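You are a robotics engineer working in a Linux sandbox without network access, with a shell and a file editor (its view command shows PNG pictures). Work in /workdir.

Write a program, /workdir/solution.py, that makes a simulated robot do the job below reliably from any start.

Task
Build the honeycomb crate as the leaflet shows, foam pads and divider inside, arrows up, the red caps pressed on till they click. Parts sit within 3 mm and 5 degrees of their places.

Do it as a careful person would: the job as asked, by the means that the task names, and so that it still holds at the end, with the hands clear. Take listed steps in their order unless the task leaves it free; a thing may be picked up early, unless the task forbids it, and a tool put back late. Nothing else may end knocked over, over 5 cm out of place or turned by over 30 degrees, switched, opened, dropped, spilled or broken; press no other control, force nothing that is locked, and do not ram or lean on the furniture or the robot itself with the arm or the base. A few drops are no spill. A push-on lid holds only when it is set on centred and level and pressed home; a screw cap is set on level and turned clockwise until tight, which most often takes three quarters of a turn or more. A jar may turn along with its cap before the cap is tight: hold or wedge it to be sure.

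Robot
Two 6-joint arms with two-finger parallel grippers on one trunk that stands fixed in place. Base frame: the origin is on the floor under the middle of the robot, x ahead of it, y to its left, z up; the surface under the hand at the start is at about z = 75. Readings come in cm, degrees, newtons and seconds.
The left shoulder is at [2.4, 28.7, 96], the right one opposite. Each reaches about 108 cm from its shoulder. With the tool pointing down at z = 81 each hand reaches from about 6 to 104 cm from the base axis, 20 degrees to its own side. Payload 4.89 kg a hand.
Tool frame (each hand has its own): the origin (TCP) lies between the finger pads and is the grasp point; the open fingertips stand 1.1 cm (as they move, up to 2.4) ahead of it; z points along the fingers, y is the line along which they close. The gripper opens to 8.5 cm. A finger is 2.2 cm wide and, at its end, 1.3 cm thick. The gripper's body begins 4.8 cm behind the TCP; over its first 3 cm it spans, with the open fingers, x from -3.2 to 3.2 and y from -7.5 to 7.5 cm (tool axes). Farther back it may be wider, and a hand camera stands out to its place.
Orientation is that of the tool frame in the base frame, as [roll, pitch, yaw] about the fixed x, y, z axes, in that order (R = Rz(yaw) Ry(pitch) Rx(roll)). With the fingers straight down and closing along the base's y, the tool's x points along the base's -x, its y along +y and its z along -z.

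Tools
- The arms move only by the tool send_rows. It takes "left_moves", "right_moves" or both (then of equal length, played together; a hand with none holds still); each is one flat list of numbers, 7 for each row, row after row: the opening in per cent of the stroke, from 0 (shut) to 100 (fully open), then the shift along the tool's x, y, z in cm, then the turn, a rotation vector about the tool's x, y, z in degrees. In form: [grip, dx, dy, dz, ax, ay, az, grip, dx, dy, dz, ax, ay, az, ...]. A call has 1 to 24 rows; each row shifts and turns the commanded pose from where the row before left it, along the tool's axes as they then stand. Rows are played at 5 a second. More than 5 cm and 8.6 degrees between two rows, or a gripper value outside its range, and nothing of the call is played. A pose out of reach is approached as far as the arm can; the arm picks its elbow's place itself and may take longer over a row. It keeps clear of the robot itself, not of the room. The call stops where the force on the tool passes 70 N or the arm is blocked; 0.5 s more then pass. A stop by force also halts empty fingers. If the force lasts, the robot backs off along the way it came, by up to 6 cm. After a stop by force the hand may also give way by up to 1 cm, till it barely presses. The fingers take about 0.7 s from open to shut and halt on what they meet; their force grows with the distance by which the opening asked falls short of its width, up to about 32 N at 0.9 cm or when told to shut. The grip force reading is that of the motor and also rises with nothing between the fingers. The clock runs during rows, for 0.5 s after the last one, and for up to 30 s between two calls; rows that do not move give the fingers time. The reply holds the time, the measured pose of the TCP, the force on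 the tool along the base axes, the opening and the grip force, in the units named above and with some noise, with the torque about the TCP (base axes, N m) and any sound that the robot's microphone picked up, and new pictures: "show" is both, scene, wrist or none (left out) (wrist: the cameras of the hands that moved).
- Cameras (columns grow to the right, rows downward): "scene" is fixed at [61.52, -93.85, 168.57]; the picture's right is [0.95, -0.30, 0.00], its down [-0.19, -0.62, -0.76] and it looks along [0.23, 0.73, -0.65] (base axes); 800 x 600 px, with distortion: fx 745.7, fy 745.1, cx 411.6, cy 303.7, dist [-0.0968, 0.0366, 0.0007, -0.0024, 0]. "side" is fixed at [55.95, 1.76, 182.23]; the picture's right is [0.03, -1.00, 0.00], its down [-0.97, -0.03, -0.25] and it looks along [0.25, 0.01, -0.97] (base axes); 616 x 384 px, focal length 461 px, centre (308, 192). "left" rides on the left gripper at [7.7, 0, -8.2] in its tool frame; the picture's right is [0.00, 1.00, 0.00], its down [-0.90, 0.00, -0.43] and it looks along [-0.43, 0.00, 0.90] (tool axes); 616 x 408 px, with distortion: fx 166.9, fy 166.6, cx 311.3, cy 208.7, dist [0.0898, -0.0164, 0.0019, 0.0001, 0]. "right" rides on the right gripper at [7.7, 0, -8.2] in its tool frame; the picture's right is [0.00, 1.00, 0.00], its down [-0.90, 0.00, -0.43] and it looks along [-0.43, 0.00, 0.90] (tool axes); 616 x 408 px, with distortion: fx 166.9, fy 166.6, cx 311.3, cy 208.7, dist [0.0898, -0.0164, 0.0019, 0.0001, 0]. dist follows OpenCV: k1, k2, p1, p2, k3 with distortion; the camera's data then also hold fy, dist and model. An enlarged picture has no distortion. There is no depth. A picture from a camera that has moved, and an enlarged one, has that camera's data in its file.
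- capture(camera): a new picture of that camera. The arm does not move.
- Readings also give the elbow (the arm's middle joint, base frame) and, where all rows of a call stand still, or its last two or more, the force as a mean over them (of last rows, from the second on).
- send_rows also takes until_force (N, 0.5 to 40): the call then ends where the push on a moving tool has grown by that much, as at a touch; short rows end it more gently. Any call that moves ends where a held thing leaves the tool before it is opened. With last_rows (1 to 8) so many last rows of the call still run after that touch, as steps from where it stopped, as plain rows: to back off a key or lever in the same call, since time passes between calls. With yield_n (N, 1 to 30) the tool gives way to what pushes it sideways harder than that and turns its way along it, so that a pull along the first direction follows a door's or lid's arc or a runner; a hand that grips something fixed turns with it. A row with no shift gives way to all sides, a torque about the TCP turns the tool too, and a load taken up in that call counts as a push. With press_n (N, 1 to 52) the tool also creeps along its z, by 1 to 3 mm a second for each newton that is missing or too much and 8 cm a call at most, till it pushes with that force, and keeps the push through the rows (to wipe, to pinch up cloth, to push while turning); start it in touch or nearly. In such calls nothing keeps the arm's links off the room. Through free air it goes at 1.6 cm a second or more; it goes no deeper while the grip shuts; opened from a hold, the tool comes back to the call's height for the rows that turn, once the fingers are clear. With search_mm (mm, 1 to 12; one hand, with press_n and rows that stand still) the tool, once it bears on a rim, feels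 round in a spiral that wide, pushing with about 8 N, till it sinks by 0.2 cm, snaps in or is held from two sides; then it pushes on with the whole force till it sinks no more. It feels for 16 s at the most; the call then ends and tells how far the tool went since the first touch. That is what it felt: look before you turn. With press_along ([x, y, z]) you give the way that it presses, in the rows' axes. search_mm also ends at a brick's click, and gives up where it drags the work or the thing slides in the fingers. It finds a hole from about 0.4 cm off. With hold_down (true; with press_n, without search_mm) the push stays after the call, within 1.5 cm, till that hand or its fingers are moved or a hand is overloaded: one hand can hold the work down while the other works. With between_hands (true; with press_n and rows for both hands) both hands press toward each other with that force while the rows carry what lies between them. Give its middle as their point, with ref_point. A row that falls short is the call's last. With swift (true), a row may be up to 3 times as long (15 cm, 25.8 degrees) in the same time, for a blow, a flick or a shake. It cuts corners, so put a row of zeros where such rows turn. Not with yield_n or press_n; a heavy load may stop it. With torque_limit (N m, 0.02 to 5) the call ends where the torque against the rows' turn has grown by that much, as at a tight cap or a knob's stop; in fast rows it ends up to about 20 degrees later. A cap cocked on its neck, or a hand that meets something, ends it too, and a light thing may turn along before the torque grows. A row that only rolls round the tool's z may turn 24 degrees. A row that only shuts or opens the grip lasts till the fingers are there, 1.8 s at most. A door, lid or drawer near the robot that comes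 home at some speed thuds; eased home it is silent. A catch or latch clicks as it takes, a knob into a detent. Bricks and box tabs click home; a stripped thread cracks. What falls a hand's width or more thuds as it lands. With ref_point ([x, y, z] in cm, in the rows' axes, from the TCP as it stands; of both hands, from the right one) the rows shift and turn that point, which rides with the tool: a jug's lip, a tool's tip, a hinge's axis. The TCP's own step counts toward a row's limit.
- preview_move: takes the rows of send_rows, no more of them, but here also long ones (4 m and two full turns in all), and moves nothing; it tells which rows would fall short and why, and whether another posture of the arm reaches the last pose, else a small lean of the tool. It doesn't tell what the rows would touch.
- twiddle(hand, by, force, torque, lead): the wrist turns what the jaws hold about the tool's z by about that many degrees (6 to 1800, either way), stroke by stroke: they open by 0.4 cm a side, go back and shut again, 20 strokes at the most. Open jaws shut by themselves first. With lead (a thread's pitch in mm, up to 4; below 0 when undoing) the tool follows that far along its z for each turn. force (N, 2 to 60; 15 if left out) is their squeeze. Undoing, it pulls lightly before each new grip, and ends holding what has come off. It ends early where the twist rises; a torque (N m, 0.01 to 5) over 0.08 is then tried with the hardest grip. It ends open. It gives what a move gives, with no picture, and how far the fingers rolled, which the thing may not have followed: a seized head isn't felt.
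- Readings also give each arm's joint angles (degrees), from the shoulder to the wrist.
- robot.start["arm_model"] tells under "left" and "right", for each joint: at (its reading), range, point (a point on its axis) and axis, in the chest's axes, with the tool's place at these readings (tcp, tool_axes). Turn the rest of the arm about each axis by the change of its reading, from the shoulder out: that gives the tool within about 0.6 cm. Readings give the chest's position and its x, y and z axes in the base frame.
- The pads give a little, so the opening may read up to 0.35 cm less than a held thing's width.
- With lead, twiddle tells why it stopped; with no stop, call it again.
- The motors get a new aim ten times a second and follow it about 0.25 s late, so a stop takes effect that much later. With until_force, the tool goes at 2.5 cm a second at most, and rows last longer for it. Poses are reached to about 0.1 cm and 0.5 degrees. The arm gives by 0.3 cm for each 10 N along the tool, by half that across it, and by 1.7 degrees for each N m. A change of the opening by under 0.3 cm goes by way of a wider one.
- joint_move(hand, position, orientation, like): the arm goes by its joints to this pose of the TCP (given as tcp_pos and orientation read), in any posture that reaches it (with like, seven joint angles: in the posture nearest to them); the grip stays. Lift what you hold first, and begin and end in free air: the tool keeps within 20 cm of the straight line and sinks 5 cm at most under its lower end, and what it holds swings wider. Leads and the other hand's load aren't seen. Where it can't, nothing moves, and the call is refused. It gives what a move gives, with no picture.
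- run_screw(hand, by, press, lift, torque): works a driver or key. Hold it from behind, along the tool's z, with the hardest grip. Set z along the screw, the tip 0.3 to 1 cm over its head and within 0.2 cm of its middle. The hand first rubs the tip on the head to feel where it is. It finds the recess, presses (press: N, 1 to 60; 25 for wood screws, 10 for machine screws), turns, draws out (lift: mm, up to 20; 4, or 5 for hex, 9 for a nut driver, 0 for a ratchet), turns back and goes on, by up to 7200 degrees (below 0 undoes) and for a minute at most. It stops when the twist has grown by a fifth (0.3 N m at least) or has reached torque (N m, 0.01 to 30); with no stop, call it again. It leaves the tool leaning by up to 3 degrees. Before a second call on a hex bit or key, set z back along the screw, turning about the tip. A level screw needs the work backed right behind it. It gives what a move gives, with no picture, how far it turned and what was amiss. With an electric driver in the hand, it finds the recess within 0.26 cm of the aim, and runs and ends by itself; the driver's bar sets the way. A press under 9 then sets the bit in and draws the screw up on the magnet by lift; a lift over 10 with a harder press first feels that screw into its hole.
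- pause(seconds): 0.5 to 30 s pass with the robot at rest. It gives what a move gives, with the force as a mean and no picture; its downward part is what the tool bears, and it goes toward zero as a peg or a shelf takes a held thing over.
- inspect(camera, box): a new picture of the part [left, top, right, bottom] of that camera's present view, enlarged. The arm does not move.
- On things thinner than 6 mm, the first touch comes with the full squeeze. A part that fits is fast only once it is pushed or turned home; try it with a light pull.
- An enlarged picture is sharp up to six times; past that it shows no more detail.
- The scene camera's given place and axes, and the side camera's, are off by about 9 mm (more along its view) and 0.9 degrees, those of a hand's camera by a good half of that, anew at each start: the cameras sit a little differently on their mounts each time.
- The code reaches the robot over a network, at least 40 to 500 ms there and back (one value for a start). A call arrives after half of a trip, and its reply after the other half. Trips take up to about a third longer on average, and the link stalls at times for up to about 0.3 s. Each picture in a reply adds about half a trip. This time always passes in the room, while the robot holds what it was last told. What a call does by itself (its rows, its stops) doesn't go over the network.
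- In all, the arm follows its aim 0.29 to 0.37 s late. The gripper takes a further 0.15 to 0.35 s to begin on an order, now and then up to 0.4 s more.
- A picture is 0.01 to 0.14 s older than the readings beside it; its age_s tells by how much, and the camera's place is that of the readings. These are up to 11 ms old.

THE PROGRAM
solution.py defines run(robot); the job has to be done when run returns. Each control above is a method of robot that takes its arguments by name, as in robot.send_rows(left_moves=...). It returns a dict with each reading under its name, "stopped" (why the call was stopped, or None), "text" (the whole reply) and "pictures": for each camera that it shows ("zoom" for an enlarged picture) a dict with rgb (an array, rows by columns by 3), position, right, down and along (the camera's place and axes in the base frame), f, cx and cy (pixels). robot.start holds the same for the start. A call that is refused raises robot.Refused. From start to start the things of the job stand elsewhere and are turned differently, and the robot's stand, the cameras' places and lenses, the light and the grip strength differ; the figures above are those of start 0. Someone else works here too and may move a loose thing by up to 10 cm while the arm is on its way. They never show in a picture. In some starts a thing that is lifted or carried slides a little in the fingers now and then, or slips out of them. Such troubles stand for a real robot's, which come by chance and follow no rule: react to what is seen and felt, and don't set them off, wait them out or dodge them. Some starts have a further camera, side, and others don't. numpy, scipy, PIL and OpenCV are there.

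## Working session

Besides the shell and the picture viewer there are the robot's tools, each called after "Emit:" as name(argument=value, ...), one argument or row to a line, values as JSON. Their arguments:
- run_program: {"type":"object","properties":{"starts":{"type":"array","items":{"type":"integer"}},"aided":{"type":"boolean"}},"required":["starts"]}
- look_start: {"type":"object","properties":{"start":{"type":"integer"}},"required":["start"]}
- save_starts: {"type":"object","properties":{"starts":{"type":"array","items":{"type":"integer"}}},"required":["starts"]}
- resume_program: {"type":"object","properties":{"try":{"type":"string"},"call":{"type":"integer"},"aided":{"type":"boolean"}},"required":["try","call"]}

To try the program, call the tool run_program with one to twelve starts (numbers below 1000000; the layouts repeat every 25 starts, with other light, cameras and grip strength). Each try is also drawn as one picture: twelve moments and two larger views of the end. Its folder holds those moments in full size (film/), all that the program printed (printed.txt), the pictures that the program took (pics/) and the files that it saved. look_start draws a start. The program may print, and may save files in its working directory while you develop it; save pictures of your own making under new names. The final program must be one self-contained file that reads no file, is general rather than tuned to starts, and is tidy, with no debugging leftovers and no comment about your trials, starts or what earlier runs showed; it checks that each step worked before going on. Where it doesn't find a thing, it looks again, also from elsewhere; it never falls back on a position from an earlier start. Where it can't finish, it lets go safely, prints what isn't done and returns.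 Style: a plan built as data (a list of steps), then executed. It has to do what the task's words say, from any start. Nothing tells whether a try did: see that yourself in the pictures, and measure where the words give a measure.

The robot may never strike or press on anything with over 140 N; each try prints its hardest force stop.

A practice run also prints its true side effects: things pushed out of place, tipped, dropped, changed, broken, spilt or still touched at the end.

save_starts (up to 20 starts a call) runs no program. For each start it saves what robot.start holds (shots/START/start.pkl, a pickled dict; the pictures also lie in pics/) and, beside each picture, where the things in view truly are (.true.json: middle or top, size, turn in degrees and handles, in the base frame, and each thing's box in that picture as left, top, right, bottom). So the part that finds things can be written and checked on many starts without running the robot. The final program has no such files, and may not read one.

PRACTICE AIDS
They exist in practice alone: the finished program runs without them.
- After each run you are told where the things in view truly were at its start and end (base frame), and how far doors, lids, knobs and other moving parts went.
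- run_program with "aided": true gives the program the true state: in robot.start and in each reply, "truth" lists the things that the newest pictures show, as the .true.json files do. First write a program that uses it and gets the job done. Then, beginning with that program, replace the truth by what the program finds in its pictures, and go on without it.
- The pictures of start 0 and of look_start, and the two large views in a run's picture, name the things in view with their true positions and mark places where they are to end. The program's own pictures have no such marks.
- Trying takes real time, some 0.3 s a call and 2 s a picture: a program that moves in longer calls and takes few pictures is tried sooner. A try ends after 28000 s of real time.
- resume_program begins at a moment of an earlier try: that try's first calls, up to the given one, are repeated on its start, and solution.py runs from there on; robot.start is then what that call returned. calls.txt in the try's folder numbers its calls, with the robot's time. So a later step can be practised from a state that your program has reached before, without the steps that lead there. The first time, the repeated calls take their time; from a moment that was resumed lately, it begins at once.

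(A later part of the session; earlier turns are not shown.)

```bash
cd /workdir && cat src/d_hands.py src/e_grips.py
```

```text
# ---------------------------------------------------------------- the hands

WIDE = 8.5                  # the gripper's full opening
NARROWEST = 22.0            # an enlarged picture takes in at least this much of the scene


@dataclass(eq=False)
class Thing:
    shape: Shape
    pose: np.ndarray        # where it is, or was last known to be
    home: np.ndarray        # where it was at the start
    state: str = 'loose'    # loose, held, lost or built
    place: np.ndarray = None    # on the base, once it has been built in

    @property
    def boxes(self):
        return self.shape.solids.at(self.pose)

    @property
    def middle(self):
        return apply(self.pose, self.shape.middle)


@dataclass
class Load:
    """A thing in the fingers, and its pose in the tool's frame."""
    thing: Thing
    hold: np.ndarray
    width: float            # between the fingers
    release: float          # their opening as they let go


class Link:
    """The line to the robot: keeps the last readings and what was heard."""

    def __init__(self, robot):
        self.robot, self.readings, self.clicks = robot, robot.start, 0

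    def play(self, side, rows, **guards):
        moves = {f'{side}_moves': [float(value) for row in rows for value in row]}
        self.readings = self.robot.send_rows(**moves, **guards)
        sounds = [line for line in self.readings['text'].splitlines() if line.startswith('heard')]
        self.clicks += any(word in line for line in sounds for word in ('snap', 'click'))
        return self.readings['stopped']


class Hand:
    """One arm: what it can reach, the room that it takes, and its moves."""

    def __init__(self, link, side):
        self.link, self.side, self.sign = link, side, 1 if side == 'left' else -1
        self.camera, self.lens, self.load = Camera(), link.readings['pictures'][side], None
        self.camera.adapt(self.lens['rgb'])
        self.aim, self.grip = self.pose, min(self.opening, WIDE)
        model = link.readings['arm_model'][side]
        points, axes = np.array(model['point']), unit(np.array(model['axis']))
        self.shoulder = points[0] + link.readings['chest position']
        self.upper_arm = np.linalg.norm(np.cross(points[3] - points[1], axes[1]))
        self.forearm = np.linalg.norm(np.cross(points[4] - points[3], axes[1]))
        self.offset = (points[5] - points[0]) @ axes[1]
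        self.wrist = abs((points[6] - points[5]) @ axes[5])
        self.length = abs((model['tcp'] - points[5]) @ axes[6])

    @property
    def pose(self):
        pose = shift(*self.link.readings[f'{self.side}_tcp_pos'])
        angles = self.link.readings[f'{self.side}_orientation']
        pose[:3, :3] = Rotation.from_euler('xyz', angles, degrees=True).as_matrix()
        return pose

    @property
    def opening(self):
        return self.link.readings[f'{self.side}_width']

    @property
    def force(self):
        return np.array(self.link.readings[f'{self.side}_ft_force'])

    def knuckles(self, poses):
        """The frames where the first two wrist axes cross: x along the second, y the first."""
        wrist = poses[:, :3, 3] - self.length * poses[:, :3, 2]
        x, y, _ = (wrist - self.shoulder).T
        bearing = np.arctan2(y, x) - np.arcsin(self.offset / np.maximum(np.hypot(x, y), 20))
        across = np.c_[-np.sin(bearing), np.cos(bearing), 0 * x]
        out = unit(np.cross(poses[:, :3, 2], across))
        frames = np.tile(np.eye(4), (len(poses), 1, 1))
        frames[:, :3] = np.stack([out, across, np.cross(out, across), wrist - self.wrist * out], 2)
        return frames

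    def rolls(self, poses):
        out = self.knuckles(poses)[:, :3, 0]
        return np.degrees(np.arctan2((poses[:, :3, 1] * out).sum(1),
                                     -(poses[:, :3, 0] * out).sum(1)))

    def slack(self, poses):
        """How much reach is left at each pose; negative where the arm cannot take it."""
        knuckles = self.knuckles(poses)
        span = np.linalg.norm(np.cross(knuckles[:, :3, 3] - self.shoulder, knuckles[:, :3, 1]),
                              axis=1)
        sideways = np.abs((poses[:, :3, 2] * knuckles[:, :3, 1]).sum(1))
        allowed = (np.abs(self.rolls(poses)) < 166) & (sideways < 0.87) & (span > 25)
        return np.where(allowed, self.upper_arm + self.forearm - 0.5 - span, -9.0)

    def body(self, poses, opening):
        """The boxes of the gripper, the wrist and the forearm at each pose."""
        knuckles = self.knuckles(poses)
        across = knuckles[:, :3, 1]
        joint = knuckles[:, :3, 3] - self.offset * across
        span = np.linalg.norm(joint - self.shoulder, axis=1, keepdims=True)
        back = (self.shoulder - joint) / span
        cosine = ((span ** 2 + self.forearm ** 2 - self.upper_arm ** 2)
                  / (2 * span * self.forearm)).clip(-1, 1)
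        to_elbow = cosine * back + np.sqrt(1 - cosine ** 2) * np.cross(across, back)
        forearms = knuckles.copy()
        forearms[:, :3] = np.stack([to_elbow, across, np.cross(to_elbow, across), joint], 2)
        housings = Boxes.spanning((-6, 10, -4, 4, -4, 4), (-4, 4, 0, 19 * self.sign, -4, 4))
        return Boxes.join([gripper_boxes(opening).at(poses), housings.at(knuckles),
                           Boxes.spanning((0, self.forearm + 5, -5, 5, -5, 5)).at(forearms)])

    def boxes_at(self, pose, opening):
        body = self.body(pose[None], opening)
        return Boxes(body.frames[0], body.half)

    @property
    def boxes(self):
        return self.boxes_at(self.pose, self.opening)

    def play(self, rows, **guards):
        """Plays the rows; tells whether they were cut short. Notices a load that is lost."""
        stopped = None
        for first in range(0, len(rows), 24):
            stopped = self.link.play(self.side, rows[first:first + 24], **guards)
            if stopped:
                self.aim = self.pose
                break
        if self.load and (self.opening < self.load.width - 0.7 or 'left the' in (stopped or '')):
            thing = self.load.thing
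            thing.state, thing.pose, self.load = 'lost', self.pose @ self.load.hold, None
            raise Trouble(f'the {thing.shape.name} slipped out of the fingers')
        return bool(stopped)

    def move(self, *waypoints, step=3.0, **guards):
        """Goes straight from waypoint to waypoint; tells whether the move was cut short."""
        self.aim[:3, 3] = self.pose[:3, 3]
        grip, rows = min(100, 100 * self.grip / WIDE), []
        for waypoint in waypoints:
            rows += [[grip, 0, 0, 0, 0, 0, 0]] if rows else []
            for pose in between(self.aim, waypoint, step, 7.0):
                change, self.aim = inv(self.aim) @ pose, pose
                rows.append([grip, *change[:3, 3], *rotation_vector(change)])
        return self.play(rows, **guards)

    def feel(self, *waypoints, force=6):
        """A slow move that ends at a touch; tells whether it did."""
        return self.move(*waypoints, step=0.5, until_force=force)

    def settle(self, goal, point=(0, 0, 0)):
        """Creeps on till the given point of the tool is where the goal puts it."""
        for _ in range(5):
            error = apply(goal, point) - apply(self.pose, point)
            if (np.abs(error) < (0.07, 0.07, 0.12)).all():
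                break
            nudged = goal.copy()
            nudged[:3, 3] = self.pose[:3, 3] + error
            if self.feel(nudged):
                break

    def set_grip(self, opening):
        self.grip = opening
        self.play([[min(100, 100 * opening / WIDE), 0, 0, 0, 0, 0, 0]])

    def picture(self, points, body):
        """An enlarged view of the points, or of all that the camera sees if there are none."""
        size = np.array(self.lens['rgb'].shape[1::-1])
        low, high = np.zeros(2), size
        local = apply(inv(self.pose @ CAMERA @ twist(self.camera.error)), points)
        local = local[local[:, 2] > 1]
        if len(local):
            slopes = (local[:, :2] / local[:, 2:]).clip(-2, 2)
            squared = (slopes ** 2).sum(1, keepdims=True).clip(max=4)
            k1, k2 = self.lens['dist'][:2]
            pixels = slopes * (1 + k1 * squared + k2 * squared ** 2) * self.lens['f']
            pixels += self.lens['cx'], self.lens['cy']
            least = size / size[0] * NARROWEST * self.lens['f'] / local[:, 2].mean()
            span = np.minimum(np.maximum(np.ptp(pixels, axis=0) + 12, least), size)
            low = ((pixels.min(0) + pixels.max(0) - span) / 2).clip(0, size - span)
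            high = low + span
        reply = self.link.robot.inspect(camera=self.side, box=[int(v) for v in (*low, *high)])
        return View(reply['pictures']['zoom'], self.camera, self.pose, body)


# ---------------------------------------------------------------- ways to hold the parts

@dataclass
class Grips:
    """Ways to hold a kind of part across one of its widths."""
    width: float            # between the fingers
    opening: float          # of the fingers around it
    release: float          # of the fingers as they let go
    tools: np.ndarray       # the tool's poses in the part's frame
    costs: np.ndarray       # how poor each of them is


def grips(shape, width, opening, sites, sides=(0, 180), tilts=range(-20, 61, 5), release=None):
    """Each site is a frame to close on, how far the fingertips pass it, and a cost."""
    fan = twist([[0, 0, 0, 0, 180 - tilt, 0] for tilt in tilts])
    tools = np.concatenate([site @ turn(z=side) @ fan @ shift(z=depth - fingertip(width))
                            for site, depth, _ in sites for side in sides])
    costs = np.repeat([cost for _, _, cost in sites], len(sides) * len(fan))
    fits = gripper_boxes(opening).at(tools).gaps(shape.solids) > 0.1
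    return Grips(width, opening, release or opening, tools[fits], costs[fits])


def pad_grips():
    sites = [(shift(x, 0, z) @ turn(x=roll), 0, 0.1 * abs(x) + 0.05 * abs(roll) + z)
             for x in (0, 2.5, -2.5, 5, -5) for z in (1.0, 1.2, 1.4)
             for roll in (0, 6, -6, 12, -12)]
    return [grips(PAD, 4.8, 6.6, sites, tilts=range(-25, 46, 5), release=5.5)]


def post_grips():
    """Across two of its flat sides, or, for one that lies on its flanges, across their tips."""
    square_on = [(turn(z=side) @ shift(0, 0.55, z), depth, 0.15 * (8.2 - z) + 1.8 - depth)
                 for side in (0, -90)
                 for z, depth in ((8.2, 1.8), (7.0, 1.8), (5.5, 1.8), (8.2, 0.5), (5.5, 0.5))]
    diagonal = [(turn(z=-45) @ shift(0, 0.88, z) @ turn(z=90), 0.6, 2.0) for z in (8.2, 6, 4)]
    return [grips(POST, 3.1, 4.8, square_on, tilts=range(-130, 131, 5)),
            grips(POST, 4.15, 5.8, diagonal, tilts=range(-130, 131, 10))]


def board_grips(shape):
    """At the upper edge, or, to turn the board over, at any other."""
    length, _, height = shape.size
    upper = [(shift(x, 0, height - depth), 0, 0.15 * abs(x) + 0.8 * (2.8 - depth))
             for x in (0, 1.2, -1.2, 2.4, -2.4, 3.6, -3.6, 5, -5)
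             for depth in (2.8, 2.4, 2.0, 1.6, 1.2)]
    others = [(shift(z=height / 2) @ turn(y=angle) @ shift(share * along, 0, out / 2 - depth),
               0, 2 + 0.8 * (2.4 - depth))
              for angle, along, out in ((90, height, length), (-90, height, length),
                                        (180, length, height), (0, length, height))
              for share in (0, 0.2, -0.2, 0.4, -0.4) for depth in (2.4, 1.3)]
    return [grips(shape, 1.0, 2.0, upper),
            grips(shape, 1.0, 2.4, others, tilts=range(-70, 71, 10), release=2.0)]


def lid_grips():
    sites = [(shift(x, 0, z), 0, 0.25 * abs(x) + 0.5 * z)
             for x in (0, 2, -2, 4, -4) for z in (2.1, 2.6)]
    return [grips(LID, 4.0, 6.2, sites)]


def cap_grips():
    """From above, or, for one that has fallen over, from any side."""
    above = [(shift(z=1.0), depth, 2 * (0.7 - depth))
             for depth in (0.7, 0.55, 0.4, 0.25, 0.1, -0.05)]
    aslant = [(shift(z=0.9), depth, 2.5 - depth) for depth in (0.8, 0.4, 0.0)]
    tilts = [sign * tilt for sign in (1, -1) for tilt in range(30, 166, 15)]
    return [grips(CAP, 2.8, 4.6, above, range(0, 360, 15), range(-10, 51, 5)),
            grips(CAP, 2.8, 4.6, aslant, range(0, 360, 15), tilts)]


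GRIPS = {PAD: pad_grips(), POST: post_grips(), LID: lid_grips(), CAP: cap_grips(),
         **{shape: board_grips(shape) for shape in BOARDS}}


def raised(tools, heights):
    """The tool poses moved in the most upward way in which the fingers slide off a part."""
    closing, ahead = tools[..., :3, 1], tools[..., :3, 2]
    way = unit(UP - closing * closing[..., 2:] - ahead * np.abs(closing[..., 2:]))
    tools = tools.copy()
    tools[..., :3, 3] += way * np.asarray(heights)[..., None]
    return tools


def hovering(tool, thing):
    """The tool's pose raised till the fingertips are clear of the part."""
    tools = raised(np.tile(tool, (30, 1, 1)), np.arange(30) / 2)
    tips = Boxes.spanning((-1.1, 1.1, -1, 1, -2, 2.4)).at(tools)
    return tools[np.argmax(np.r_[tips.gaps(thing.boxes)[:-1] > 1.9, True])]


def viewpoint(point, azimuth, tilt, distance, above=18):
    """The tool pose whose camera has the point that many degrees above its axis."""
    tool = leaning(azimuth, tilt)
    return shift(*(point - apply(tool @ CAMERA @ turn(x=above), (0, 0, distance)))) @ tool
```

```bash
cd /workdir && cat src/f_cell.py
```

```text
# ---------------------------------------------------------------- the work cell: ways and looks

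BENCH_GUESS = 75.0
TALLEST = 14.0              # no part on the bench stands higher
ROOM_ON_THE_LEFT = 53.0     # from the base to the room's wall
ROOM_BEHIND = 28.0          # from the base to where the leaflets may stand


def around(point, radius, height=0.0):
    """Points that outline a round region."""
    return np.array(barrel((radius, -height / 2), (radius, height / 2), sides=8)) + point


class Passage:
    """The room that one hand has for a move, with or without a load."""

    def __init__(self, hand, obstacles, openings, load=None):
        self.hand, self.obstacles, self.openings, self.load = hand, obstacles, set(openings), load

    def gaps(self, poses):
        """The distance from all obstacles at each pose; far below zero out of reach."""
        bodies = [self.hand.body(poses, opening) for opening in self.openings]
        if self.load:
            bodies.append(self.load.thing.shape.solids.at(poses @ self.load.hold))
        gaps = np.min([body.gaps(self.obstacles) for body in bodies], axis=0)
        return np.where(self.hand.slack(poses) > -0.4, gaps, -99.0)

    def least_gap(self, waypoints):
        legs = [between(a, b, 1.5, 4.0) for a, b in zip(waypoints, waypoints[1:])]
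        poses = np.concatenate([waypoints[:1], *legs])
        return self.gaps(poses).min() if self.hand.slack(poses).min() > -0.4 else -99.0

    def column(self, pose):
        """Poses above one, drawn back where reach runs out, to which the way is straight."""
        poses = lifted(np.arange(0, 30, 1.5)) @ pose
        lack = (0.8 - self.hand.slack(poses)).clip(0, 8)
        back = unit((self.hand.shoulder - pose[:3, 3]) * (1, 1, 0))
        poses[:, :3, 3] += np.outer(1.2 * (lack - lack[0]).clip(0), back)
        gaps = self.gaps(poses)
        tight = min(0.2, gaps[0] - 0.3)
        passable = np.cumprod(gaps >= tight).astype(bool)
        for index in np.nonzero(passable & (lack > 0))[0]:
            passable[index] = self.least_gap([pose, poses[index]]) >= tight
        return [(pose, gap) for pose, gap in zip(poses[passable], gaps[passable]) if gap > 0.4]

    def crossing(self, a, b):
        """The straight way between two poses, on which the wrist does not wind past its stop."""
        middle = midway(a, b)
        first, half, last = self.hand.rolls(np.array([a, middle, b]))
        return [a, b] if abs(first - last) < 160 else [
            a, middle @ turn(z=(first + last) / 2 - half), b]

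    def detour(self, a, b):
        middle = (a[:3, 3] + b[:3, 3]) / 2 + RANDOM.uniform((-22, -12, -3), (3, 12, 14))
        azimuth = heading(middle - self.hand.shoulder) + RANDOM.uniform(-60, 60)
        return [a, shift(*middle) @ leaning(azimuth, RANDOM.uniform(0, 35)), b]

    def route(self, start, goal):
        """Waypoints that lead up, over and down to the goal: low, short and well clear of all."""
        def cost(waypoints, gap):
            points = np.array(waypoints)[:, :3, 3]
            length = np.linalg.norm(np.diff(points, axis=0), axis=1).sum()
            return length + 2 * points[:, 2].mean() + 15 * max(0, 2.2 - gap)

        pairs = [([a, b], min(gap_a, gap_b)) for (a, gap_a), (b, gap_b)
                 in itertools.product(self.column(start), self.column(goal))]
        pairs.sort(key=lambda pair: cost(*pair))
        best, lowest = None, np.inf
        for ends, gap in pairs:
            if cost(ends, gap) >= lowest:
                break
            waypoints = self.crossing(*ends)
            gap = self.least_gap(waypoints)
            if gap > 0.4 and cost(ends, gap) < lowest:
                best, lowest = waypoints, cost(ends, gap)
        for index in RANDOM.integers(len(pairs), size=150) if pairs and best is None else ():
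            waypoints = self.detour(*pairs[index][0])
            gap = self.least_gap(waypoints)
            if gap > 0.4 and cost(waypoints, gap) < lowest:
                best, lowest = waypoints, cost(waypoints, gap)
        if best is None:
            raise Trouble(f'there is no free way for the {self.hand.side} hand')
        return best + [goal]


class Cell:
    """What is known of the bench, and how the hands get about over it and look at it."""

    def __init__(self, robot):
        self.link = Link(robot)
        self.hands = [Hand(self.link, side) for side in ('left', 'right')]
        self.base, self.things, self.fixtures = None, [], []
        self.bench = BENCH_GUESS

    def other(self, hand):
        return self.hands[hand is self.hands[0]]

    def nearer_hand(self, point):
        return min(self.hands, key=lambda hand: np.linalg.norm(hand.shoulder - point))

    def solids(self, *without):
        things = [thing for thing in [self.base, *self.things] if thing and thing not in without]
        return self.fixtures + [thing.boxes for thing in things
                                if thing.state in ('loose', 'built')]

    def room(self):
        """The bench, the wall, and all space that a part not yet found may take."""
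        lost = [thing for thing in self.things if thing.state == 'lost']
        charted = self.fixtures and not lost
        spans = [(30, 200, -150, 150, 0, self.bench + (0 if charted else TALLEST))]
        for thing in lost:
            x, y, z = thing.middle
            spans += [(x - 12, x + 12, y - 12, y + 12, 0,
                       min(z + thing.shape.size[2] / 2, self.bench + 22))]
        if self.base:
            spans += [(-50, 200, self.base.pose[1, 3] + ROOM_ON_THE_LEFT, 150, 0, 200)]
        return Boxes.spanning(*spans)

    @property
    def leaflets(self):
        foot = shift(self.base.pose[0, 3] + ROOM_BEHIND, self.base.pose[1, 3], self.bench)
        return Boxes.spanning((0, 30, -90, 28, 0, 40)).at(foot @ turn(y=20))

    def passage(self, hand, *openings):
        obstacles = Boxes.join([self.room(), self.other(hand).boxes, *self.solids()])
        return Passage(hand, obstacles, [round(hand.opening, 1), *openings], hand.load)

    def travel(self, hand, goal, opening=WIDE):
        """Takes the hand to a pose; empty fingers take the opening on the way."""
        opening = hand.grip if hand.load else opening
        if max(difference(hand.pose, goal)) < 0.7 and hand.grip == opening:
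            return
        waypoints = self.passage(hand, *[] if hand.load else [opening]).route(hand.pose, goal)
        hand.grip = opening
        if hand.move(*waypoints):
            raise Trouble(f'the {hand.side} hand was stopped on its way')

    def park(self, hand):
        self.travel(hand, shift(52, 32 * hand.sign, self.bench + 33) @ leaning(0, 0))

    def lookout(self, hand):
        """A pose well back on the hand's own side, with its camera on the crate."""
        crate = apply(self.base.home, (0, 0, WALL_HEIGHT))
        return viewpoint(crate, -45 * hand.sign, 35, 46, above=3)

    def watch(self, hand):
        self.travel(hand, self.lookout(hand))

    def picture(self, hand, points):
        return hand.picture(points, Boxes.join([arm.boxes for arm in self.hands]))

    def look(self, point, radius, count, *without):
        """Views of a region from sides that differ as much as reach and the way of sight allow."""
        hand = self.nearer_hand(point)
        self.watch(self.other(hand))
        near = max(19.0, 1.6 * radius)
        poses = np.array([viewpoint(point, azimuth, tilt, distance)
                          for azimuth in range(-120, 121, 20) for tilt in (0, 12, 24, 36, 46)
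                          for distance in (near, near + 6, near + 13)])
        room = self.passage(hand, WIDE).gaps(poses), hand.body(poses, WIDE).gaps(self.leaflets)
        poses = poses[np.min([*room, hand.slack(poses)], axis=0) > 2.5]
        eyes = (poses @ CAMERA)[:, :3, 3]
        rays = unit(eyes - point)
        spots = around(point + UP, radius / 2)[::2]
        solids = Boxes.join(self.solids(*without))
        merit = np.array([(solids.first_hits(eye, spots - eye) > 1).mean() for eye in eyes])
        merit += rays[:, 2] - 0.012 * np.linalg.norm(eyes - point, axis=1)
        merit += RANDOM.uniform(0, 0.05, len(eyes))
        novelty, views = np.full(len(eyes), 0.55), []
        for _ in range(min(count + 3, len(poses))):
            best = np.argmax(merit + novelty)
            novelty = np.minimum(novelty, np.linalg.norm(rays - rays[best], axis=1))
            merit[best] = -9
            try:
                self.travel(hand, poses[best])
            except Trouble:
                continue
            views.append(self.picture(hand, around(point, radius, min(radius, 12))))
            if len(views) == count:
                return views
        raise Trouble('there is no place to look from')


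# ---------------------------------------------------------------- finding the parts

STATIONS = [(10, 30), (17, 3), (-2, -28), (13, -27), (22, 30), (0, 22), (6, -20), (5, -38)]


def resting(shape, centre, extent, floor, step):
    """Poses of a shape that stands on the floor, on a grid around the centre."""
    xs, ys = (np.arange(-half, half + step, step) for half in extent)
    count = 1 if shape is CAP else round(6.3 * shape.radius / shape.turns / step / 1.3)
    count = 12 if shape is POST else count
    yaws = np.arange(count) * 360 / shape.turns / count
    x, y, yaw = (grid.ravel() for grid in np.meshgrid(xs + centre[0], ys + centre[1], yaws))
    return twist(np.c_[x, y, 0 * x + floor, 0 * x, 0 * x, yaw]).astype(np.float32)


class Finder(Cell):
    """Finds the base and the parts, at the start and whenever one has gone astray."""

    def find_base(self):
        """Finds the base, and calibrates both cameras on it."""
        for hand in self.hands:
            self.park(hand)
        for ahead, aside, hand in itertools.product((72, 55), (8, 30), self.hands):
            spot = np.array([ahead, aside * hand.sign, self.bench])
            self.travel(hand, viewpoint(spot, 0, 12, 40))
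            view = self.picture(hand, np.zeros((0, 3)))
            seeds = resting(BASE, spot, (25, 40), self.bench + DECK_HEIGHT, 1.5)
            matcher = Matcher(BASE, [view])
            fits = matcher.discover(matcher.shortlist(seeds, 0.7, 500), (2, 2, 2, 0, 0, 8), 4)
            if fits and fits[0].sure:
                break
            self.park(hand)
        else:
            raise Trouble('the base is not to be seen')
        found = [fits[0].pose @ turn(z=180 * (fits[0].pose[1, 0] < 0))]
        for hand in (hand, self.other(hand)):
            found.append(self.calibrate_on(hand, found[-1]))
            self.park(hand)
        if difference(*found[1:])[0] > 0.3:
            raise Trouble('the two cameras do not agree on where the base is')
        pose = midway(*found[1:])
        self.base, self.bench = Thing(BASE, pose, pose, 'built'), pose[2, 3] - DECK_HEIGHT

    def calibrate_on(self, hand, base):
        stations = [(0, 25, 24, 20, 0), (-75, 28, 24, 20, 9), (-95, 0, 24, 20, -9),
                    (-30, -12, 27, 20, 0), (0, 3, 22, 30, 12), (75, 0, 24, 20, 0),
                    (60, 18, 25, 20, -8), (-45, 35, 50, -5, 0)]
        deck = apply(base, block(-14, 14, -10.7, 10.7, -1, 1))
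        views = []
        for azimuth, tilt, distance, above, aside in stations:
            pose = viewpoint(base[:3, 3], azimuth * hand.sign, tilt, distance, above)
            try:
                self.travel(hand, pose @ shift(y=aside * hand.sign))
            except Trouble:
                continue
            views.append(self.picture(hand, deck))
        fit = calibrate(hand.camera, views, base) if len(views) > 4 else None
        if not fit or fit.edges < 0.7:
            raise Trouble(f'the {hand.side} camera cannot be calibrated on the base')
        return fit.pose

    def vacant(self, shape, poses):
        """At which of the poses the shape would not take the room of a known part."""
        known = [thing.boxes for thing in [self.base, *self.things]
                 if thing.state in ('loose', 'built')]
        return shape.solids.at(poses).gaps(Boxes.join(known), far=0.0) > -0.4

    def spot(self, shape, views, centre):
        """Yields fits of parts of a shape, not yet known, that stand upright around the centre."""
        held_up = shape is POST or shape in BOARDS
        step = {LID: 1.5, PAD: 1.2, POST: 0.9}.get(shape, 0.7)
        spread = (step * 1.3, step * 1.3, 0, 0, 0, {CAP: 0, POST: 25}.get(shape, 8))
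        seeds = resting(shape, centre, (17, 15), self.bench + held_up * HOLDER_HEIGHT, step)
        seeds = Matcher(shape, views, self.solids()).shortlist(seeds, step / 2, 4000)
        while len(seeds):
            matcher = Matcher(shape, views, self.solids())
            seeds = matcher.shortlist(seeds[self.vacant(shape, seeds)], step / 2, 4000)
            fits = [fit for fit in matcher.discover(seeds, spread, 4)
                    if fit.good and self.vacant(shape, fit.pose)[0]]
            if not fits:
                return
            yield fits[0]

    def stations(self):
        """Points to look at, which together cover the bench on both sides of the base."""
        return [self.base.pose[:3, 3] + (x, y, 2 - DECK_HEIGHT) for x, y in STATIONS]

    def find_parts(self, needed):
        """Looks over the bench till all the needed parts are found."""
        def missing(shape):
            return needed.count(shape) - sum(thing.shape is shape for thing in self.things)

        for point in self.stations() * 2:
            if not any(map(missing, needed)):
                break
            views = self.look(point, 18, 4)
            for shape in (LID, PAD, CAP, POST, LONG_WALL, DIVIDER, SHORT_WALL):
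                if shape is SHORT_WALL and missing(LONG_WALL) + missing(DIVIDER):
                    continue
                for fit in itertools.islice(self.spot(shape, views, point), missing(shape)):
                    if not fit.sure:
                        break
                    self.things.append(Thing(shape, fit.pose, fit.pose))
        lacking = sorted({shape.name for shape in needed if missing(shape)})
        if lacking:
            raise Trouble(f'not found on the bench: {", ".join(lacking)}')
        self.add_fixtures()

    def add_fixtures(self):
        """Notes the holder and the rack, which lie under the posts and the boards."""
        for thing in self.things:
            if thing.shape is POST:
                spans = (-3, 3, -3, 3, -HOLDER_HEIGHT, 0), (-0.5, 0.5, -0.5, 0.5, 0, PEG_HEIGHT)
            elif thing.shape in BOARDS:
                spans = [(-11, 11, -2, 2, -HOLDER_HEIGHT, 0)]
                spans += [(-9, 9, 0.7 * side, 1.2 * side, 0, RAIL_HEIGHT) for side in (1, -1)]
            else:
                continue
            self.fixtures.append(Boxes.spanning(*spans).at(thing.home))

    def strewn(self, shape, centre, count):
        """Random poses in which a part may have come down on what stands around the centre."""
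        cells = np.mgrid[-80:80, -80:80].reshape(2, -1).T * 0.5
        eye = np.r_[centre[:2], 1e4]
        rays = np.c_[cells, np.full(len(cells), self.bench - eye[2])]
        depth = Boxes.join(self.solids()).first_hits(eye, rays).clip(max=1)
        relief = (eye[2] + depth * rays[:, 2]).reshape(160, 160).astype(np.float32)
        sides = twist([[0, 0, 0, x, y, 0] for x, y in
                       ((0, 0), (0, 0), (180, 0), (90, 0), (-90, 0), (0, 90), (0, -90))])
        points = np.r_[shape.points[:50], shape.coats[0][1][:24]] - shape.middle
        batches = []
        for _ in range(count // 10000):
            tilt = unit(RANDOM.normal(size=(10000, 2))) * 60 * RANDOM.uniform(size=(10000, 1)) ** 2
            spot = RANDOM.uniform(-1, 1, (10000, 6)) * (17, 17, 0, 0, 0, 180)
            poses = twist(spot) @ twist(np.pad(tilt, ((0, 0), (3, 1))))
            poses = (poses @ sides[RANDOM.integers(len(sides), size=10000)]).astype(np.float32)
            x, y, z = Matcher.turned(poses, points) + poses[:, :3, 3].T[..., None]
            lifts = np.sort(relief[(2 * x + 80).astype(int), (2 * y + 80).astype(int)] - z)
            poses[:, 2, 3] = lifts[np.arange(10000), -RANDOM.choice((1, 2, 6), 10000)]
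            batches.append(shift(*centre[:2]) @ poses @ shift(*-shape.middle))
        return np.concatenate(batches).astype(np.float32)

    def trace(self, shape, views, centre):
        """The fit of a part, not yet known, that lies in any way around the centre; or None."""
        matcher = Matcher(shape, views, self.solids())
        seeds = matcher.shortlist(self.strewn(shape, centre, 300000), 0.7, 3000)
        seeds = matcher.breed(seeds[self.vacant(shape, seeds)])
        swing = min(30, 70 / shape.radius)
        fits = matcher.discover(seeds, (1, 1, 1, swing, swing, swing), 6)
        fits += itertools.islice(self.spot(shape, views, centre), 1)
        fits = [fit for fit in fits if fit.good and self.vacant(shape, fit.pose)[0]]
        return max(fits, key=Fit.merit, default=None)

    def relocate(self, thing):
        """Looks for a part that has been moved or dropped, first where it was last."""
        shape, last = thing.shape, np.r_[thing.middle[:2], self.bench + 2]
        below = Boxes.join(self.solids()).first_hits(last + 40 * UP, -UP[None])[0]
        last[2] += max(0, 42 - below)
        stations = sorted(self.stations(), key=lambda point: np.linalg.norm(point - last))
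        for point in [last, *stations]:
            fit = self.trace(shape, self.look(point, 16, 4), point)
            if not fit:
                continue
            views = self.look(apply(fit.pose, shape.middle), shape.radius + 3, 3)
            matcher = Matcher(shape, views, self.solids())
            swing = min(30, 50 / shape.radius)
            fit = matcher.fit(fit.pose, (0.8, 0.8, 0.8, swing, swing, swing), tries=3000)
            fit = max([fit, *matcher.look_alikes(fit.pose)], key=Fit.merit)
            if fit.sure:
                thing.pose, thing.state = fit.pose, 'loose'
                if shape in (PAD, DIVIDER) and fit.pose[2, 2] < 0:
                    thing.pose = shape.tipped(fit.pose, 180)
                return
        raise Trouble(f'the {shape.name} is not to be found')
```

```bash
cd /workdir && cat src/g_choice.py src/h_builder.py src/i_plan.py
```

```text
# ---------------------------------------------------------------- choosing a grasp

class Stops:
    """Tool poses at one end of a carry. Their room is checked only as they come into question."""

    def __init__(self, cell, hand, tools, openings, solids):
        self.cell, self.hand, self.tools, self.openings = cell, hand, tools, openings
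        watcher = cell.other(hand)
        self.obstacles = Boxes.join([cell.room(), watcher.boxes_at(cell.lookout(watcher), WIDE),
                                     *solids])
        slack = hand.slack(raised(tools, 4.0))
        tilt = np.degrees(np.arccos(-tools[:, 2, 2].clip(-1, 1)))
        winding = np.abs(hand.rolls(tools))
        self.costs = (0.02 * tilt + 0.15 * (5 - slack).clip(0) + 0.01 * (winding - 110).clip(0)
                      + 1.5 * (-tools[:, 2, 0]).clip(0))
        self.checked = slack < 0.3
        self.costs[self.checked] = np.inf

    def check(self, indices):
        indices = np.unique(indices[~self.checked[indices]])
        if len(indices):
            tools = self.tools[indices]
            gaps = np.array([self.cell.clearance(self.hand, raised(tools, height), self.obstacles,
                                                 self.openings) for height in (0, 0.7, 2.2, 4.5)])
            behind = self.hand.body(tools, max(self.openings)).gaps(self.cell.leaflets)
            self.costs[indices] += (1.5 * (0.9 - gaps[1:].min(0)).clip(0)
                                    + 0.3 * (1 - behind).clip(0)
                                    + np.where(gaps.min(0) < 0.2, np.inf, 0))
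            self.checked[indices] = True

    def best(self, extra=0.0):
        """The index of the cheapest pose, and its cost."""
        while True:
            order = np.argsort(self.costs + extra)[:60]
            if self.checked[order[0]]:
                return order[0], (self.costs + extra)[order[0]]
            self.check(order)


def best_grasp(cell, things, goals, drop, chance=0.0):
    """The easiest way for either hand to bring one of the things to one of the goals, or None.

    Chance blurs the costs, so that a way that has failed need not be chosen again.
    """
    way, best = HANDLING[things[0].shape], None
    count = len(way.tools)
    for thing, hand in itertools.product(things, cell.hands):
        solids = cell.solids(thing)
        picks = Stops(cell, hand, thing.pose @ way.tools, (way.opening, way.width), solids)
        places = Stops(cell, hand, (shift(z=drop) @ goals[:, None] @ way.tools).reshape(-1, 4, 4),
                       (way.release, way.width), solids)
        swing = np.array([difference(thing.pose, goal)[1] for goal in goals])
        fixed = way.costs + RANDOM.uniform(0, chance, count) + 0.004 * swing[:, None]
        fixed += 0.01 * abs(thing.middle[1] - hand.shoulder[1])
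        while True:
            costs = fixed + picks.costs + places.costs.reshape(-1, count)
            tools = np.argsort(costs.min(0))[:40]
            ends = costs.argmin(0)[tools]
            if costs[ends[0], tools[0]] >= (best.cost if best else np.inf):
                break
            if picks.checked[tools[0]] and places.checked[ends[0] * count + tools[0]]:
                best = Grasp(hand, thing, way.tools[tools[0]], goals[ends[0]], costs.min())
                break
            picks.check(tools)
            places.check((ends * count + tools)[np.isfinite(picks.costs[tools])])
    return best


# ---------------------------------------------------------------- building

ATTEMPTS = 8
CAUGHT = 0.5                # so deep in its guides, a part can no longer fall
SEATED = 0.2                # a part counts as in its place within this distance
ASIDE = [(0, 0), (0, 0), (0.2, 0), (-0.2, 0), (0, 0.2), (0, -0.2)]


class Builder(Cell):
    """Brings the parts to their places, and looks at the outcome of every move."""

    def views_of(self, hand, shape, *poses):
        """The part as the working hand sees it, and with the crate as the other hand does."""
        points = np.concatenate([apply(pose, shape.vertices) for pose in poses])
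        points = np.r_[points + 1.5, points - 1.5]
        crate = apply(self.base.pose, BASE.vertices)
        return [self.picture(hand, points), self.picture(self.other(hand), np.r_[points, crate])]

    def confirm(self, hand, thing):
        """Looks once more at a part from just above it, in case it has been moved."""
        view = self.picture(hand, around(thing.middle, thing.shape.radius + 2))
        matcher = Matcher(thing.shape, [view], self.solids(thing))
        spin = np.array([0, 0, 0, 0, 0, thing.shape is not CAP])
        near = matcher.fit(thing.pose, (0.4, 0.4, 0, 0, 0, 0) + 2 * spin, tries=500)
        rivals = [matcher.fit(thing.pose, (3, 3, 0, 0, 0, 0) + 12 * spin),
                  *matcher.look_alikes(near.pose)]
        rival = max(rivals, key=Fit.merit)
        if not near.good or rival.beats(near, 0.08):
            thing.state = 'lost'
            raise Trouble(f'the {thing.shape.name} is no longer where it was')
        thing.pose = near.pose

    def pick(self, grasp):
        hand, thing, shape = grasp.hand, grasp.thing, grasp.thing.shape
        way = HANDLING[shape]
        self.watch(self.other(hand))
        self.travel(hand, hovering(thing.pose @ grasp.tool, shape, thing.pose), way.opening)
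        self.confirm(hand, thing)
        tool = thing.pose @ grasp.tool
        above = hovering(tool, shape, thing.pose)
        hand.settle(above)
        if not hand.feel(raised(tool, 0.3)):
            hand.settle(tool)
        arrived = hand.pose
        if difference(arrived, tool)[0] < 0.35:
            hand.set_grip(0)
        if abs(hand.opening - way.width) > 0.45:
            hand.set_grip(way.opening)
            hand.feel(above)
            thing.state = 'lost'
            raise Trouble(f'the fingers did not get hold of the {shape.name}')
        slip = (inv(arrived) @ tool)[:3, 3] * (1, 0, 1)
        hand.load, thing.state = Load(thing, shift(*slip) @ inv(grasp.tool), hand.opening), 'held'
        if hand.feel(raised(hand.pose, 3.2), force=20):
            raise Trouble(f'the {shape.name} is caught')

    def measure_hold(self, hand, views):
        """Finds how the load sits in the fingers, where it may have slid."""
        load, tool = hand.load, hand.pose
        shape = load.thing.shape
        matcher = Matcher(shape, views, self.solids())
        roll = 12 if shape is PAD else 2
        fits = [matcher.fit(tool @ load.hold, spread, tool, tries) for spread, tries in (
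            ((0.6, 0.2, 0.6, roll, 4, 1.5), 1500), ((2.5, 0.3, 2.5, roll, 25, 2), 5000))]
        fit = max(fits, key=Fit.merit)
        if fit.good:
            load.hold = inv(tool) @ fit.pose
        return fit.good

    def follow_base(self, views):
        """The base has some play in its jig."""
        fit = Matcher(BASE, views, self.solids(self.base)).fit(
            self.base.pose, (0.2, 0.2, 0, 0, 0, 0.6), tries=300)
        if fit.good:
            self.base.pose = fit.pose

    def carry(self, hand, pose):
        self.travel(hand, pose @ inv(hand.load.hold))

    def lowest(self, hand, goal):
        """How near to its place the hand has room to bring the load, and to let go of it."""
        way = HANDLING[hand.load.thing.shape]
        heights = np.arange(0, way.entry + 0.5, 0.05)
        tools = twist(np.outer(heights, (0, 0, 1, 0, 0, 0))) @ goal @ inv(hand.load.hold)
        room = self.clearance(hand, tools, self.obstacles(hand), (way.width, way.release))
        return heights[room < 0.15].max(initial=-0.05) + 0.05

    def lower(self, hand, goal, floor, aside):
        """Guides the load down into its place; tells whether its guides have taken it."""
        shape, hold = hand.load.thing.shape, hand.load.hold
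        entry = HANDLING[shape].entry

        def tool(along, across, height, lean=0.0):
            return goal @ shift(along, across, height) @ turn(y=lean) @ inv(hold)

        def taken():
            return (hand.pose @ hold)[2, 3] - goal[2, 3] < entry - CAUGHT

        along, across = aside
        if entry == WALL_HEIGHT:
            lean = math.degrees(0.72 / shape.size[0])
            steps = [tool(-0.35, across, entry + 0.75, lean), tool(-0.35, across, entry, lean),
                     tool(0.12 + along, across, entry, lean),
                     tool(0.12 + along, across, entry - 0.9, lean)]
        else:
            steps = [tool(along, across, entry + 0.4), tool(along, across, max(entry - 0.9, floor))]
        hand.feel(steps[0])
        hand.settle(steps[0], hold[:3, 3])
        for step in steps[1:]:
            hand.feel(step)
        if not taken():
            return False
        if floor > 0.3:
            hand.settle(tool(0, 0, floor), hold[:3, 3])
            return True
        for level in [*np.arange(entry - 1.6, 0.6, -3), -0.4]:
            if hand.feel(tool(0, 0, level), force=18 if shape is CAP else 12):
                break
        return True

    def let_go(self, hand):
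        thing, way = hand.load.thing, HANDLING[hand.load.thing.shape]
        thing.pose, thing.state, hand.load = hand.pose @ hand.load.hold, 'loose', None
        hand.set_grip(way.release)
        hand.feel(hovering(hand.pose, thing.shape, thing.pose), force=10)

    def insert(self, hand, place, symmetry):
        thing = hand.load.thing
        shape, entry = thing.shape, HANDLING[thing.shape].entry
        for aside in ASIDE:
            goal = self.base.pose @ place @ symmetry
            self.carry(hand, shift(z=entry + APPROACH) @ goal)
            views = self.views_of(hand, shape, hand.pose @ hand.load.hold)
            self.follow_base(views)
            if not self.measure_hold(hand, views) and aside is ASIDE[0]:
                continue
            goal = self.base.pose @ place @ symmetry
            floor = self.lowest(hand, goal)
            if floor > entry - CAUGHT - 0.1:
                break
            if self.lower(hand, goal, floor, aside):
                return self.let_go(hand)
            hand.feel(shift(z=APPROACH) @ hand.pose, force=20)
        raise Trouble(f'the {shape.name} does not go into its place')

    def examine(self, hand, thing, goal):
        """Looks where a part has come to rest; returns how far its middle is off."""
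        shape = thing.shape
        views = self.views_of(hand, shape, thing.pose, goal)
        matcher = Matcher(shape, views, self.solids(thing))
        spin = 4 * (shape is not CAP)
        seated = matcher.fit(goal, (0.6, 0.6, 0, 0, 0, spin), tries=500)
        fit = max((matcher.fit(pose, (0.6, 0.6, 0.8, 4, 4, spin)) for pose in (goal, thing.pose)),
                  key=Fit.merit)
        fit = fit if fit.beats(seated, 0.12) else seated
        if not fit.good:
            thing.state = 'lost'
            raise Trouble(f'the {shape.name} is not to be seen in its place')
        thing.pose = fit.pose
        return thing.middle - apply(goal, shape.middle)

    def press(self, hand, thing, goal):
        """Pushes a part home with the shut fingers."""
        top = apply(thing.pose, (0, 0, thing.shape.size[2]))
        tools = np.array([shift(*top) @ leaning(azimuth, 0) @ shift(z=-fingertip(0))
                          for azimuth in range(0, 360, 15)])
        depth = top[2] - goal[2, 3] - thing.shape.size[2]
        index, cost = Stops(self, hand, shift(z=-depth) @ tools, [0], self.solids(thing)).best()
        if cost == np.inf:
            raise Trouble(f'there is no room to press on the {thing.shape.name}')
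        above = shift(z=2) @ tools[index]
        self.travel(hand, above, 0)
        hand.settle(shift(z=0.8) @ tools[index])
        hand.feel(shift(z=-depth - 1) @ tools[index], force=25)
        hand.feel(shift(z=1) @ above)

    def fit_part(self, shape, place):
        """Takes a loose part of the shape and sets it in its place on the base."""
        for attempt in range(ATTEMPTS):
            try:
                self.recover()
                goal = self.base.pose @ place
                loose = [thing for thing in self.things
                         if thing.shape is shape and thing.state == 'loose']
                clicks = self.link.clicks
                grasp = best_grasp(self, loose, shape.alike(goal), HANDLING[shape].drop,
                                   0.3 * attempt)
                if not grasp:
                    raise Trouble(f'no hand can get at the {shape.name}')
                hand, thing = grasp.hand, grasp.thing
                self.pick(grasp)
                symmetry = inv(goal) @ grasp.goal
                self.insert(hand, place, symmetry)
                goal = self.base.pose @ place @ symmetry
                off = self.examine(hand, thing, goal)
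                if off[2] > 0.15 or (shape is CAP and self.link.clicks == clicks):
                    self.press(hand, thing, goal)
                    off = self.examine(hand, thing, goal)
                if np.linalg.norm(off) < SEATED + 0.05:
                    thing.state = 'built'
                    return
                raise Trouble(f'the {shape.name} is {np.linalg.norm(off):.1f} cm off its place')
            except Trouble as trouble:
                print(f'{trouble}; trying again')
        raise Trouble(f'the {shape.name} could not be fitted')

    def free_spot(self, thing):
        """The nearest spot for a cap on the part of the bench that the pads have left free."""
        homes = [pad.home for pad in self.things if pad.shape is PAD]
        spots = np.concatenate([resting(CAP, home[:3, 3], (7, 11), self.bench, 1.0)
                                for home in homes]).astype(float)
        caps = CAP.solids.at(spots)
        free = caps.gaps(Boxes.join(self.solids(thing))) > 2.8
        free &= caps.gaps(self.base.boxes, far=9.0) > 6
        if not free.any():
            raise Trouble('there is no free spot on the bench')
        hand = self.nearer_hand(homes[0][:3, 3])
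        return min(spots[free], key=lambda spot: np.linalg.norm(spot[:3, 3] - hand.shoulder))

    def set_down(self, hand, pose, entry=0.0):
        self.carry(hand, shift(z=entry + APPROACH) @ pose)
        tool = pose @ inv(hand.load.hold)
        hand.settle(shift(z=entry + 1.0) @ tool)
        hand.feel(shift(z=-1.0) @ tool, force=4)
        self.let_go(hand)

    def bring_near(self, shape):
        """Moves the caps out from behind the base, where the walls would shut the hand out."""
        for thing in sorted((thing for thing in self.things if thing.shape is shape),
                            key=lambda thing: -thing.middle[1]):
            for attempt in range(ATTEMPTS):
                try:
                    self.recover()
                    spot = self.free_spot(thing)
                    grasp = best_grasp(self, [thing], shape.alike(spot), 0, 0.3 * attempt)
                    if not grasp:
                        raise Trouble(f'no hand can get at the {shape.name}')
                    self.pick(grasp)
                    self.set_down(grasp.hand, grasp.goal)
                    thing.pose = spot
                    self.confirm(grasp.hand, thing)
                    break
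                except Trouble as trouble:
                    print(f'{trouble}; trying again')

    def relocate(self, thing):
        """Looks for a part that has been moved or dropped."""
        shape = thing.shape
        if thing.dropped is not None and difference(thing.dropped, thing.pose)[0] > 6:
            thing.pose = thing.dropped
            thing.pose[2, 3] = self.bench
        thing.dropped = None
        views = self.look(thing.middle, 12 + shape.radius / 2, 3, blind=True)
        matcher = Matcher(shape, views, self.solids())
        fits = [*itertools.islice(self.spot(shape, views, thing.middle, (13, 13)), 1)]
        tipped = matcher.fit(thing.pose, (2.5, 2.5, 1.5, 25, 25, 25), tries=6000)
        if tipped.good and self.vacant(shape, tipped.pose)[0]:
            if not fits or tipped.beats(fits[0], 0.08):
                fits = [tipped]
        if not fits:
            raise Trouble(f'the {shape.name} is not to be found')
        thing.pose, thing.state = fits[0].pose, 'loose'

    def recover(self):
        """Empties the hands and finds what has gone astray."""
        for hand in self.hands:
            if hand.load:
                self.set_down(hand, hand.load.thing.pose, 2.4)
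        for thing in self.things:
            if thing.state == 'lost':
                self.relocate(thing)


# ---------------------------------------------------------------- the plan

CORNERS = [(-1, -1), (1, -1), (1, 1), (-1, 1)]

ASSEMBLY = [
    *[('lay a foam pad', PAD, shift(0, side * PAD_OFFSET)) for side in (-1, 1)],
    *[('set a corner post', POST, shift(x * PEG_X, y * PEG_Y) @ turn(z=90 * quarter))
      for quarter, (x, y) in enumerate(CORNERS)],
    ('stand the divider', DIVIDER, shift()),
    *[('slide in a long wall', LONG_WALL, shift(0, side * PEG_Y)) for side in (-1, 1)],
    *[('slide in a short wall', SHORT_WALL, shift(side * PEG_X) @ turn(z=90)) for side in (1, -1)],
    ('put on the lid', LID, shift(z=WALL_HEIGHT)),
    *[('press on a cap', CAP, shift(x * PEG_X, y * PEG_Y, WALL_HEIGHT + LID_THICKNESS))
      for x, y in CORNERS],
]
FITTING = [(title, Builder.fit_part, shape, place) for title, shape, place in ASSEMBLY]

PLAN = [
    ('find the base', Builder.find_base),
    ('find the parts', Builder.find_parts, [shape for _, shape, _ in ASSEMBLY]),
    *FITTING[:2],
    ('bring the caps within reach', Builder.bring_near, CAP),
    *FITTING[2:],
]


def run(robot):
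    builder = Builder(robot)
    for number, (title, action, *arguments) in enumerate(PLAN):
        try:
            action(builder, *arguments)
        except (Trouble, robot.Refused) as trouble:
            print(f'Stopped: {trouble}. Not done:', '; '.join(step[0] for step in PLAN[number:]))
            break
    else:
        print('The crate is built.')
    for hand in builder.hands:
        try:
            builder.park(hand)
        except Trouble as trouble:
            print(f'The {hand.side} hand stays where it is: {trouble}.')
```

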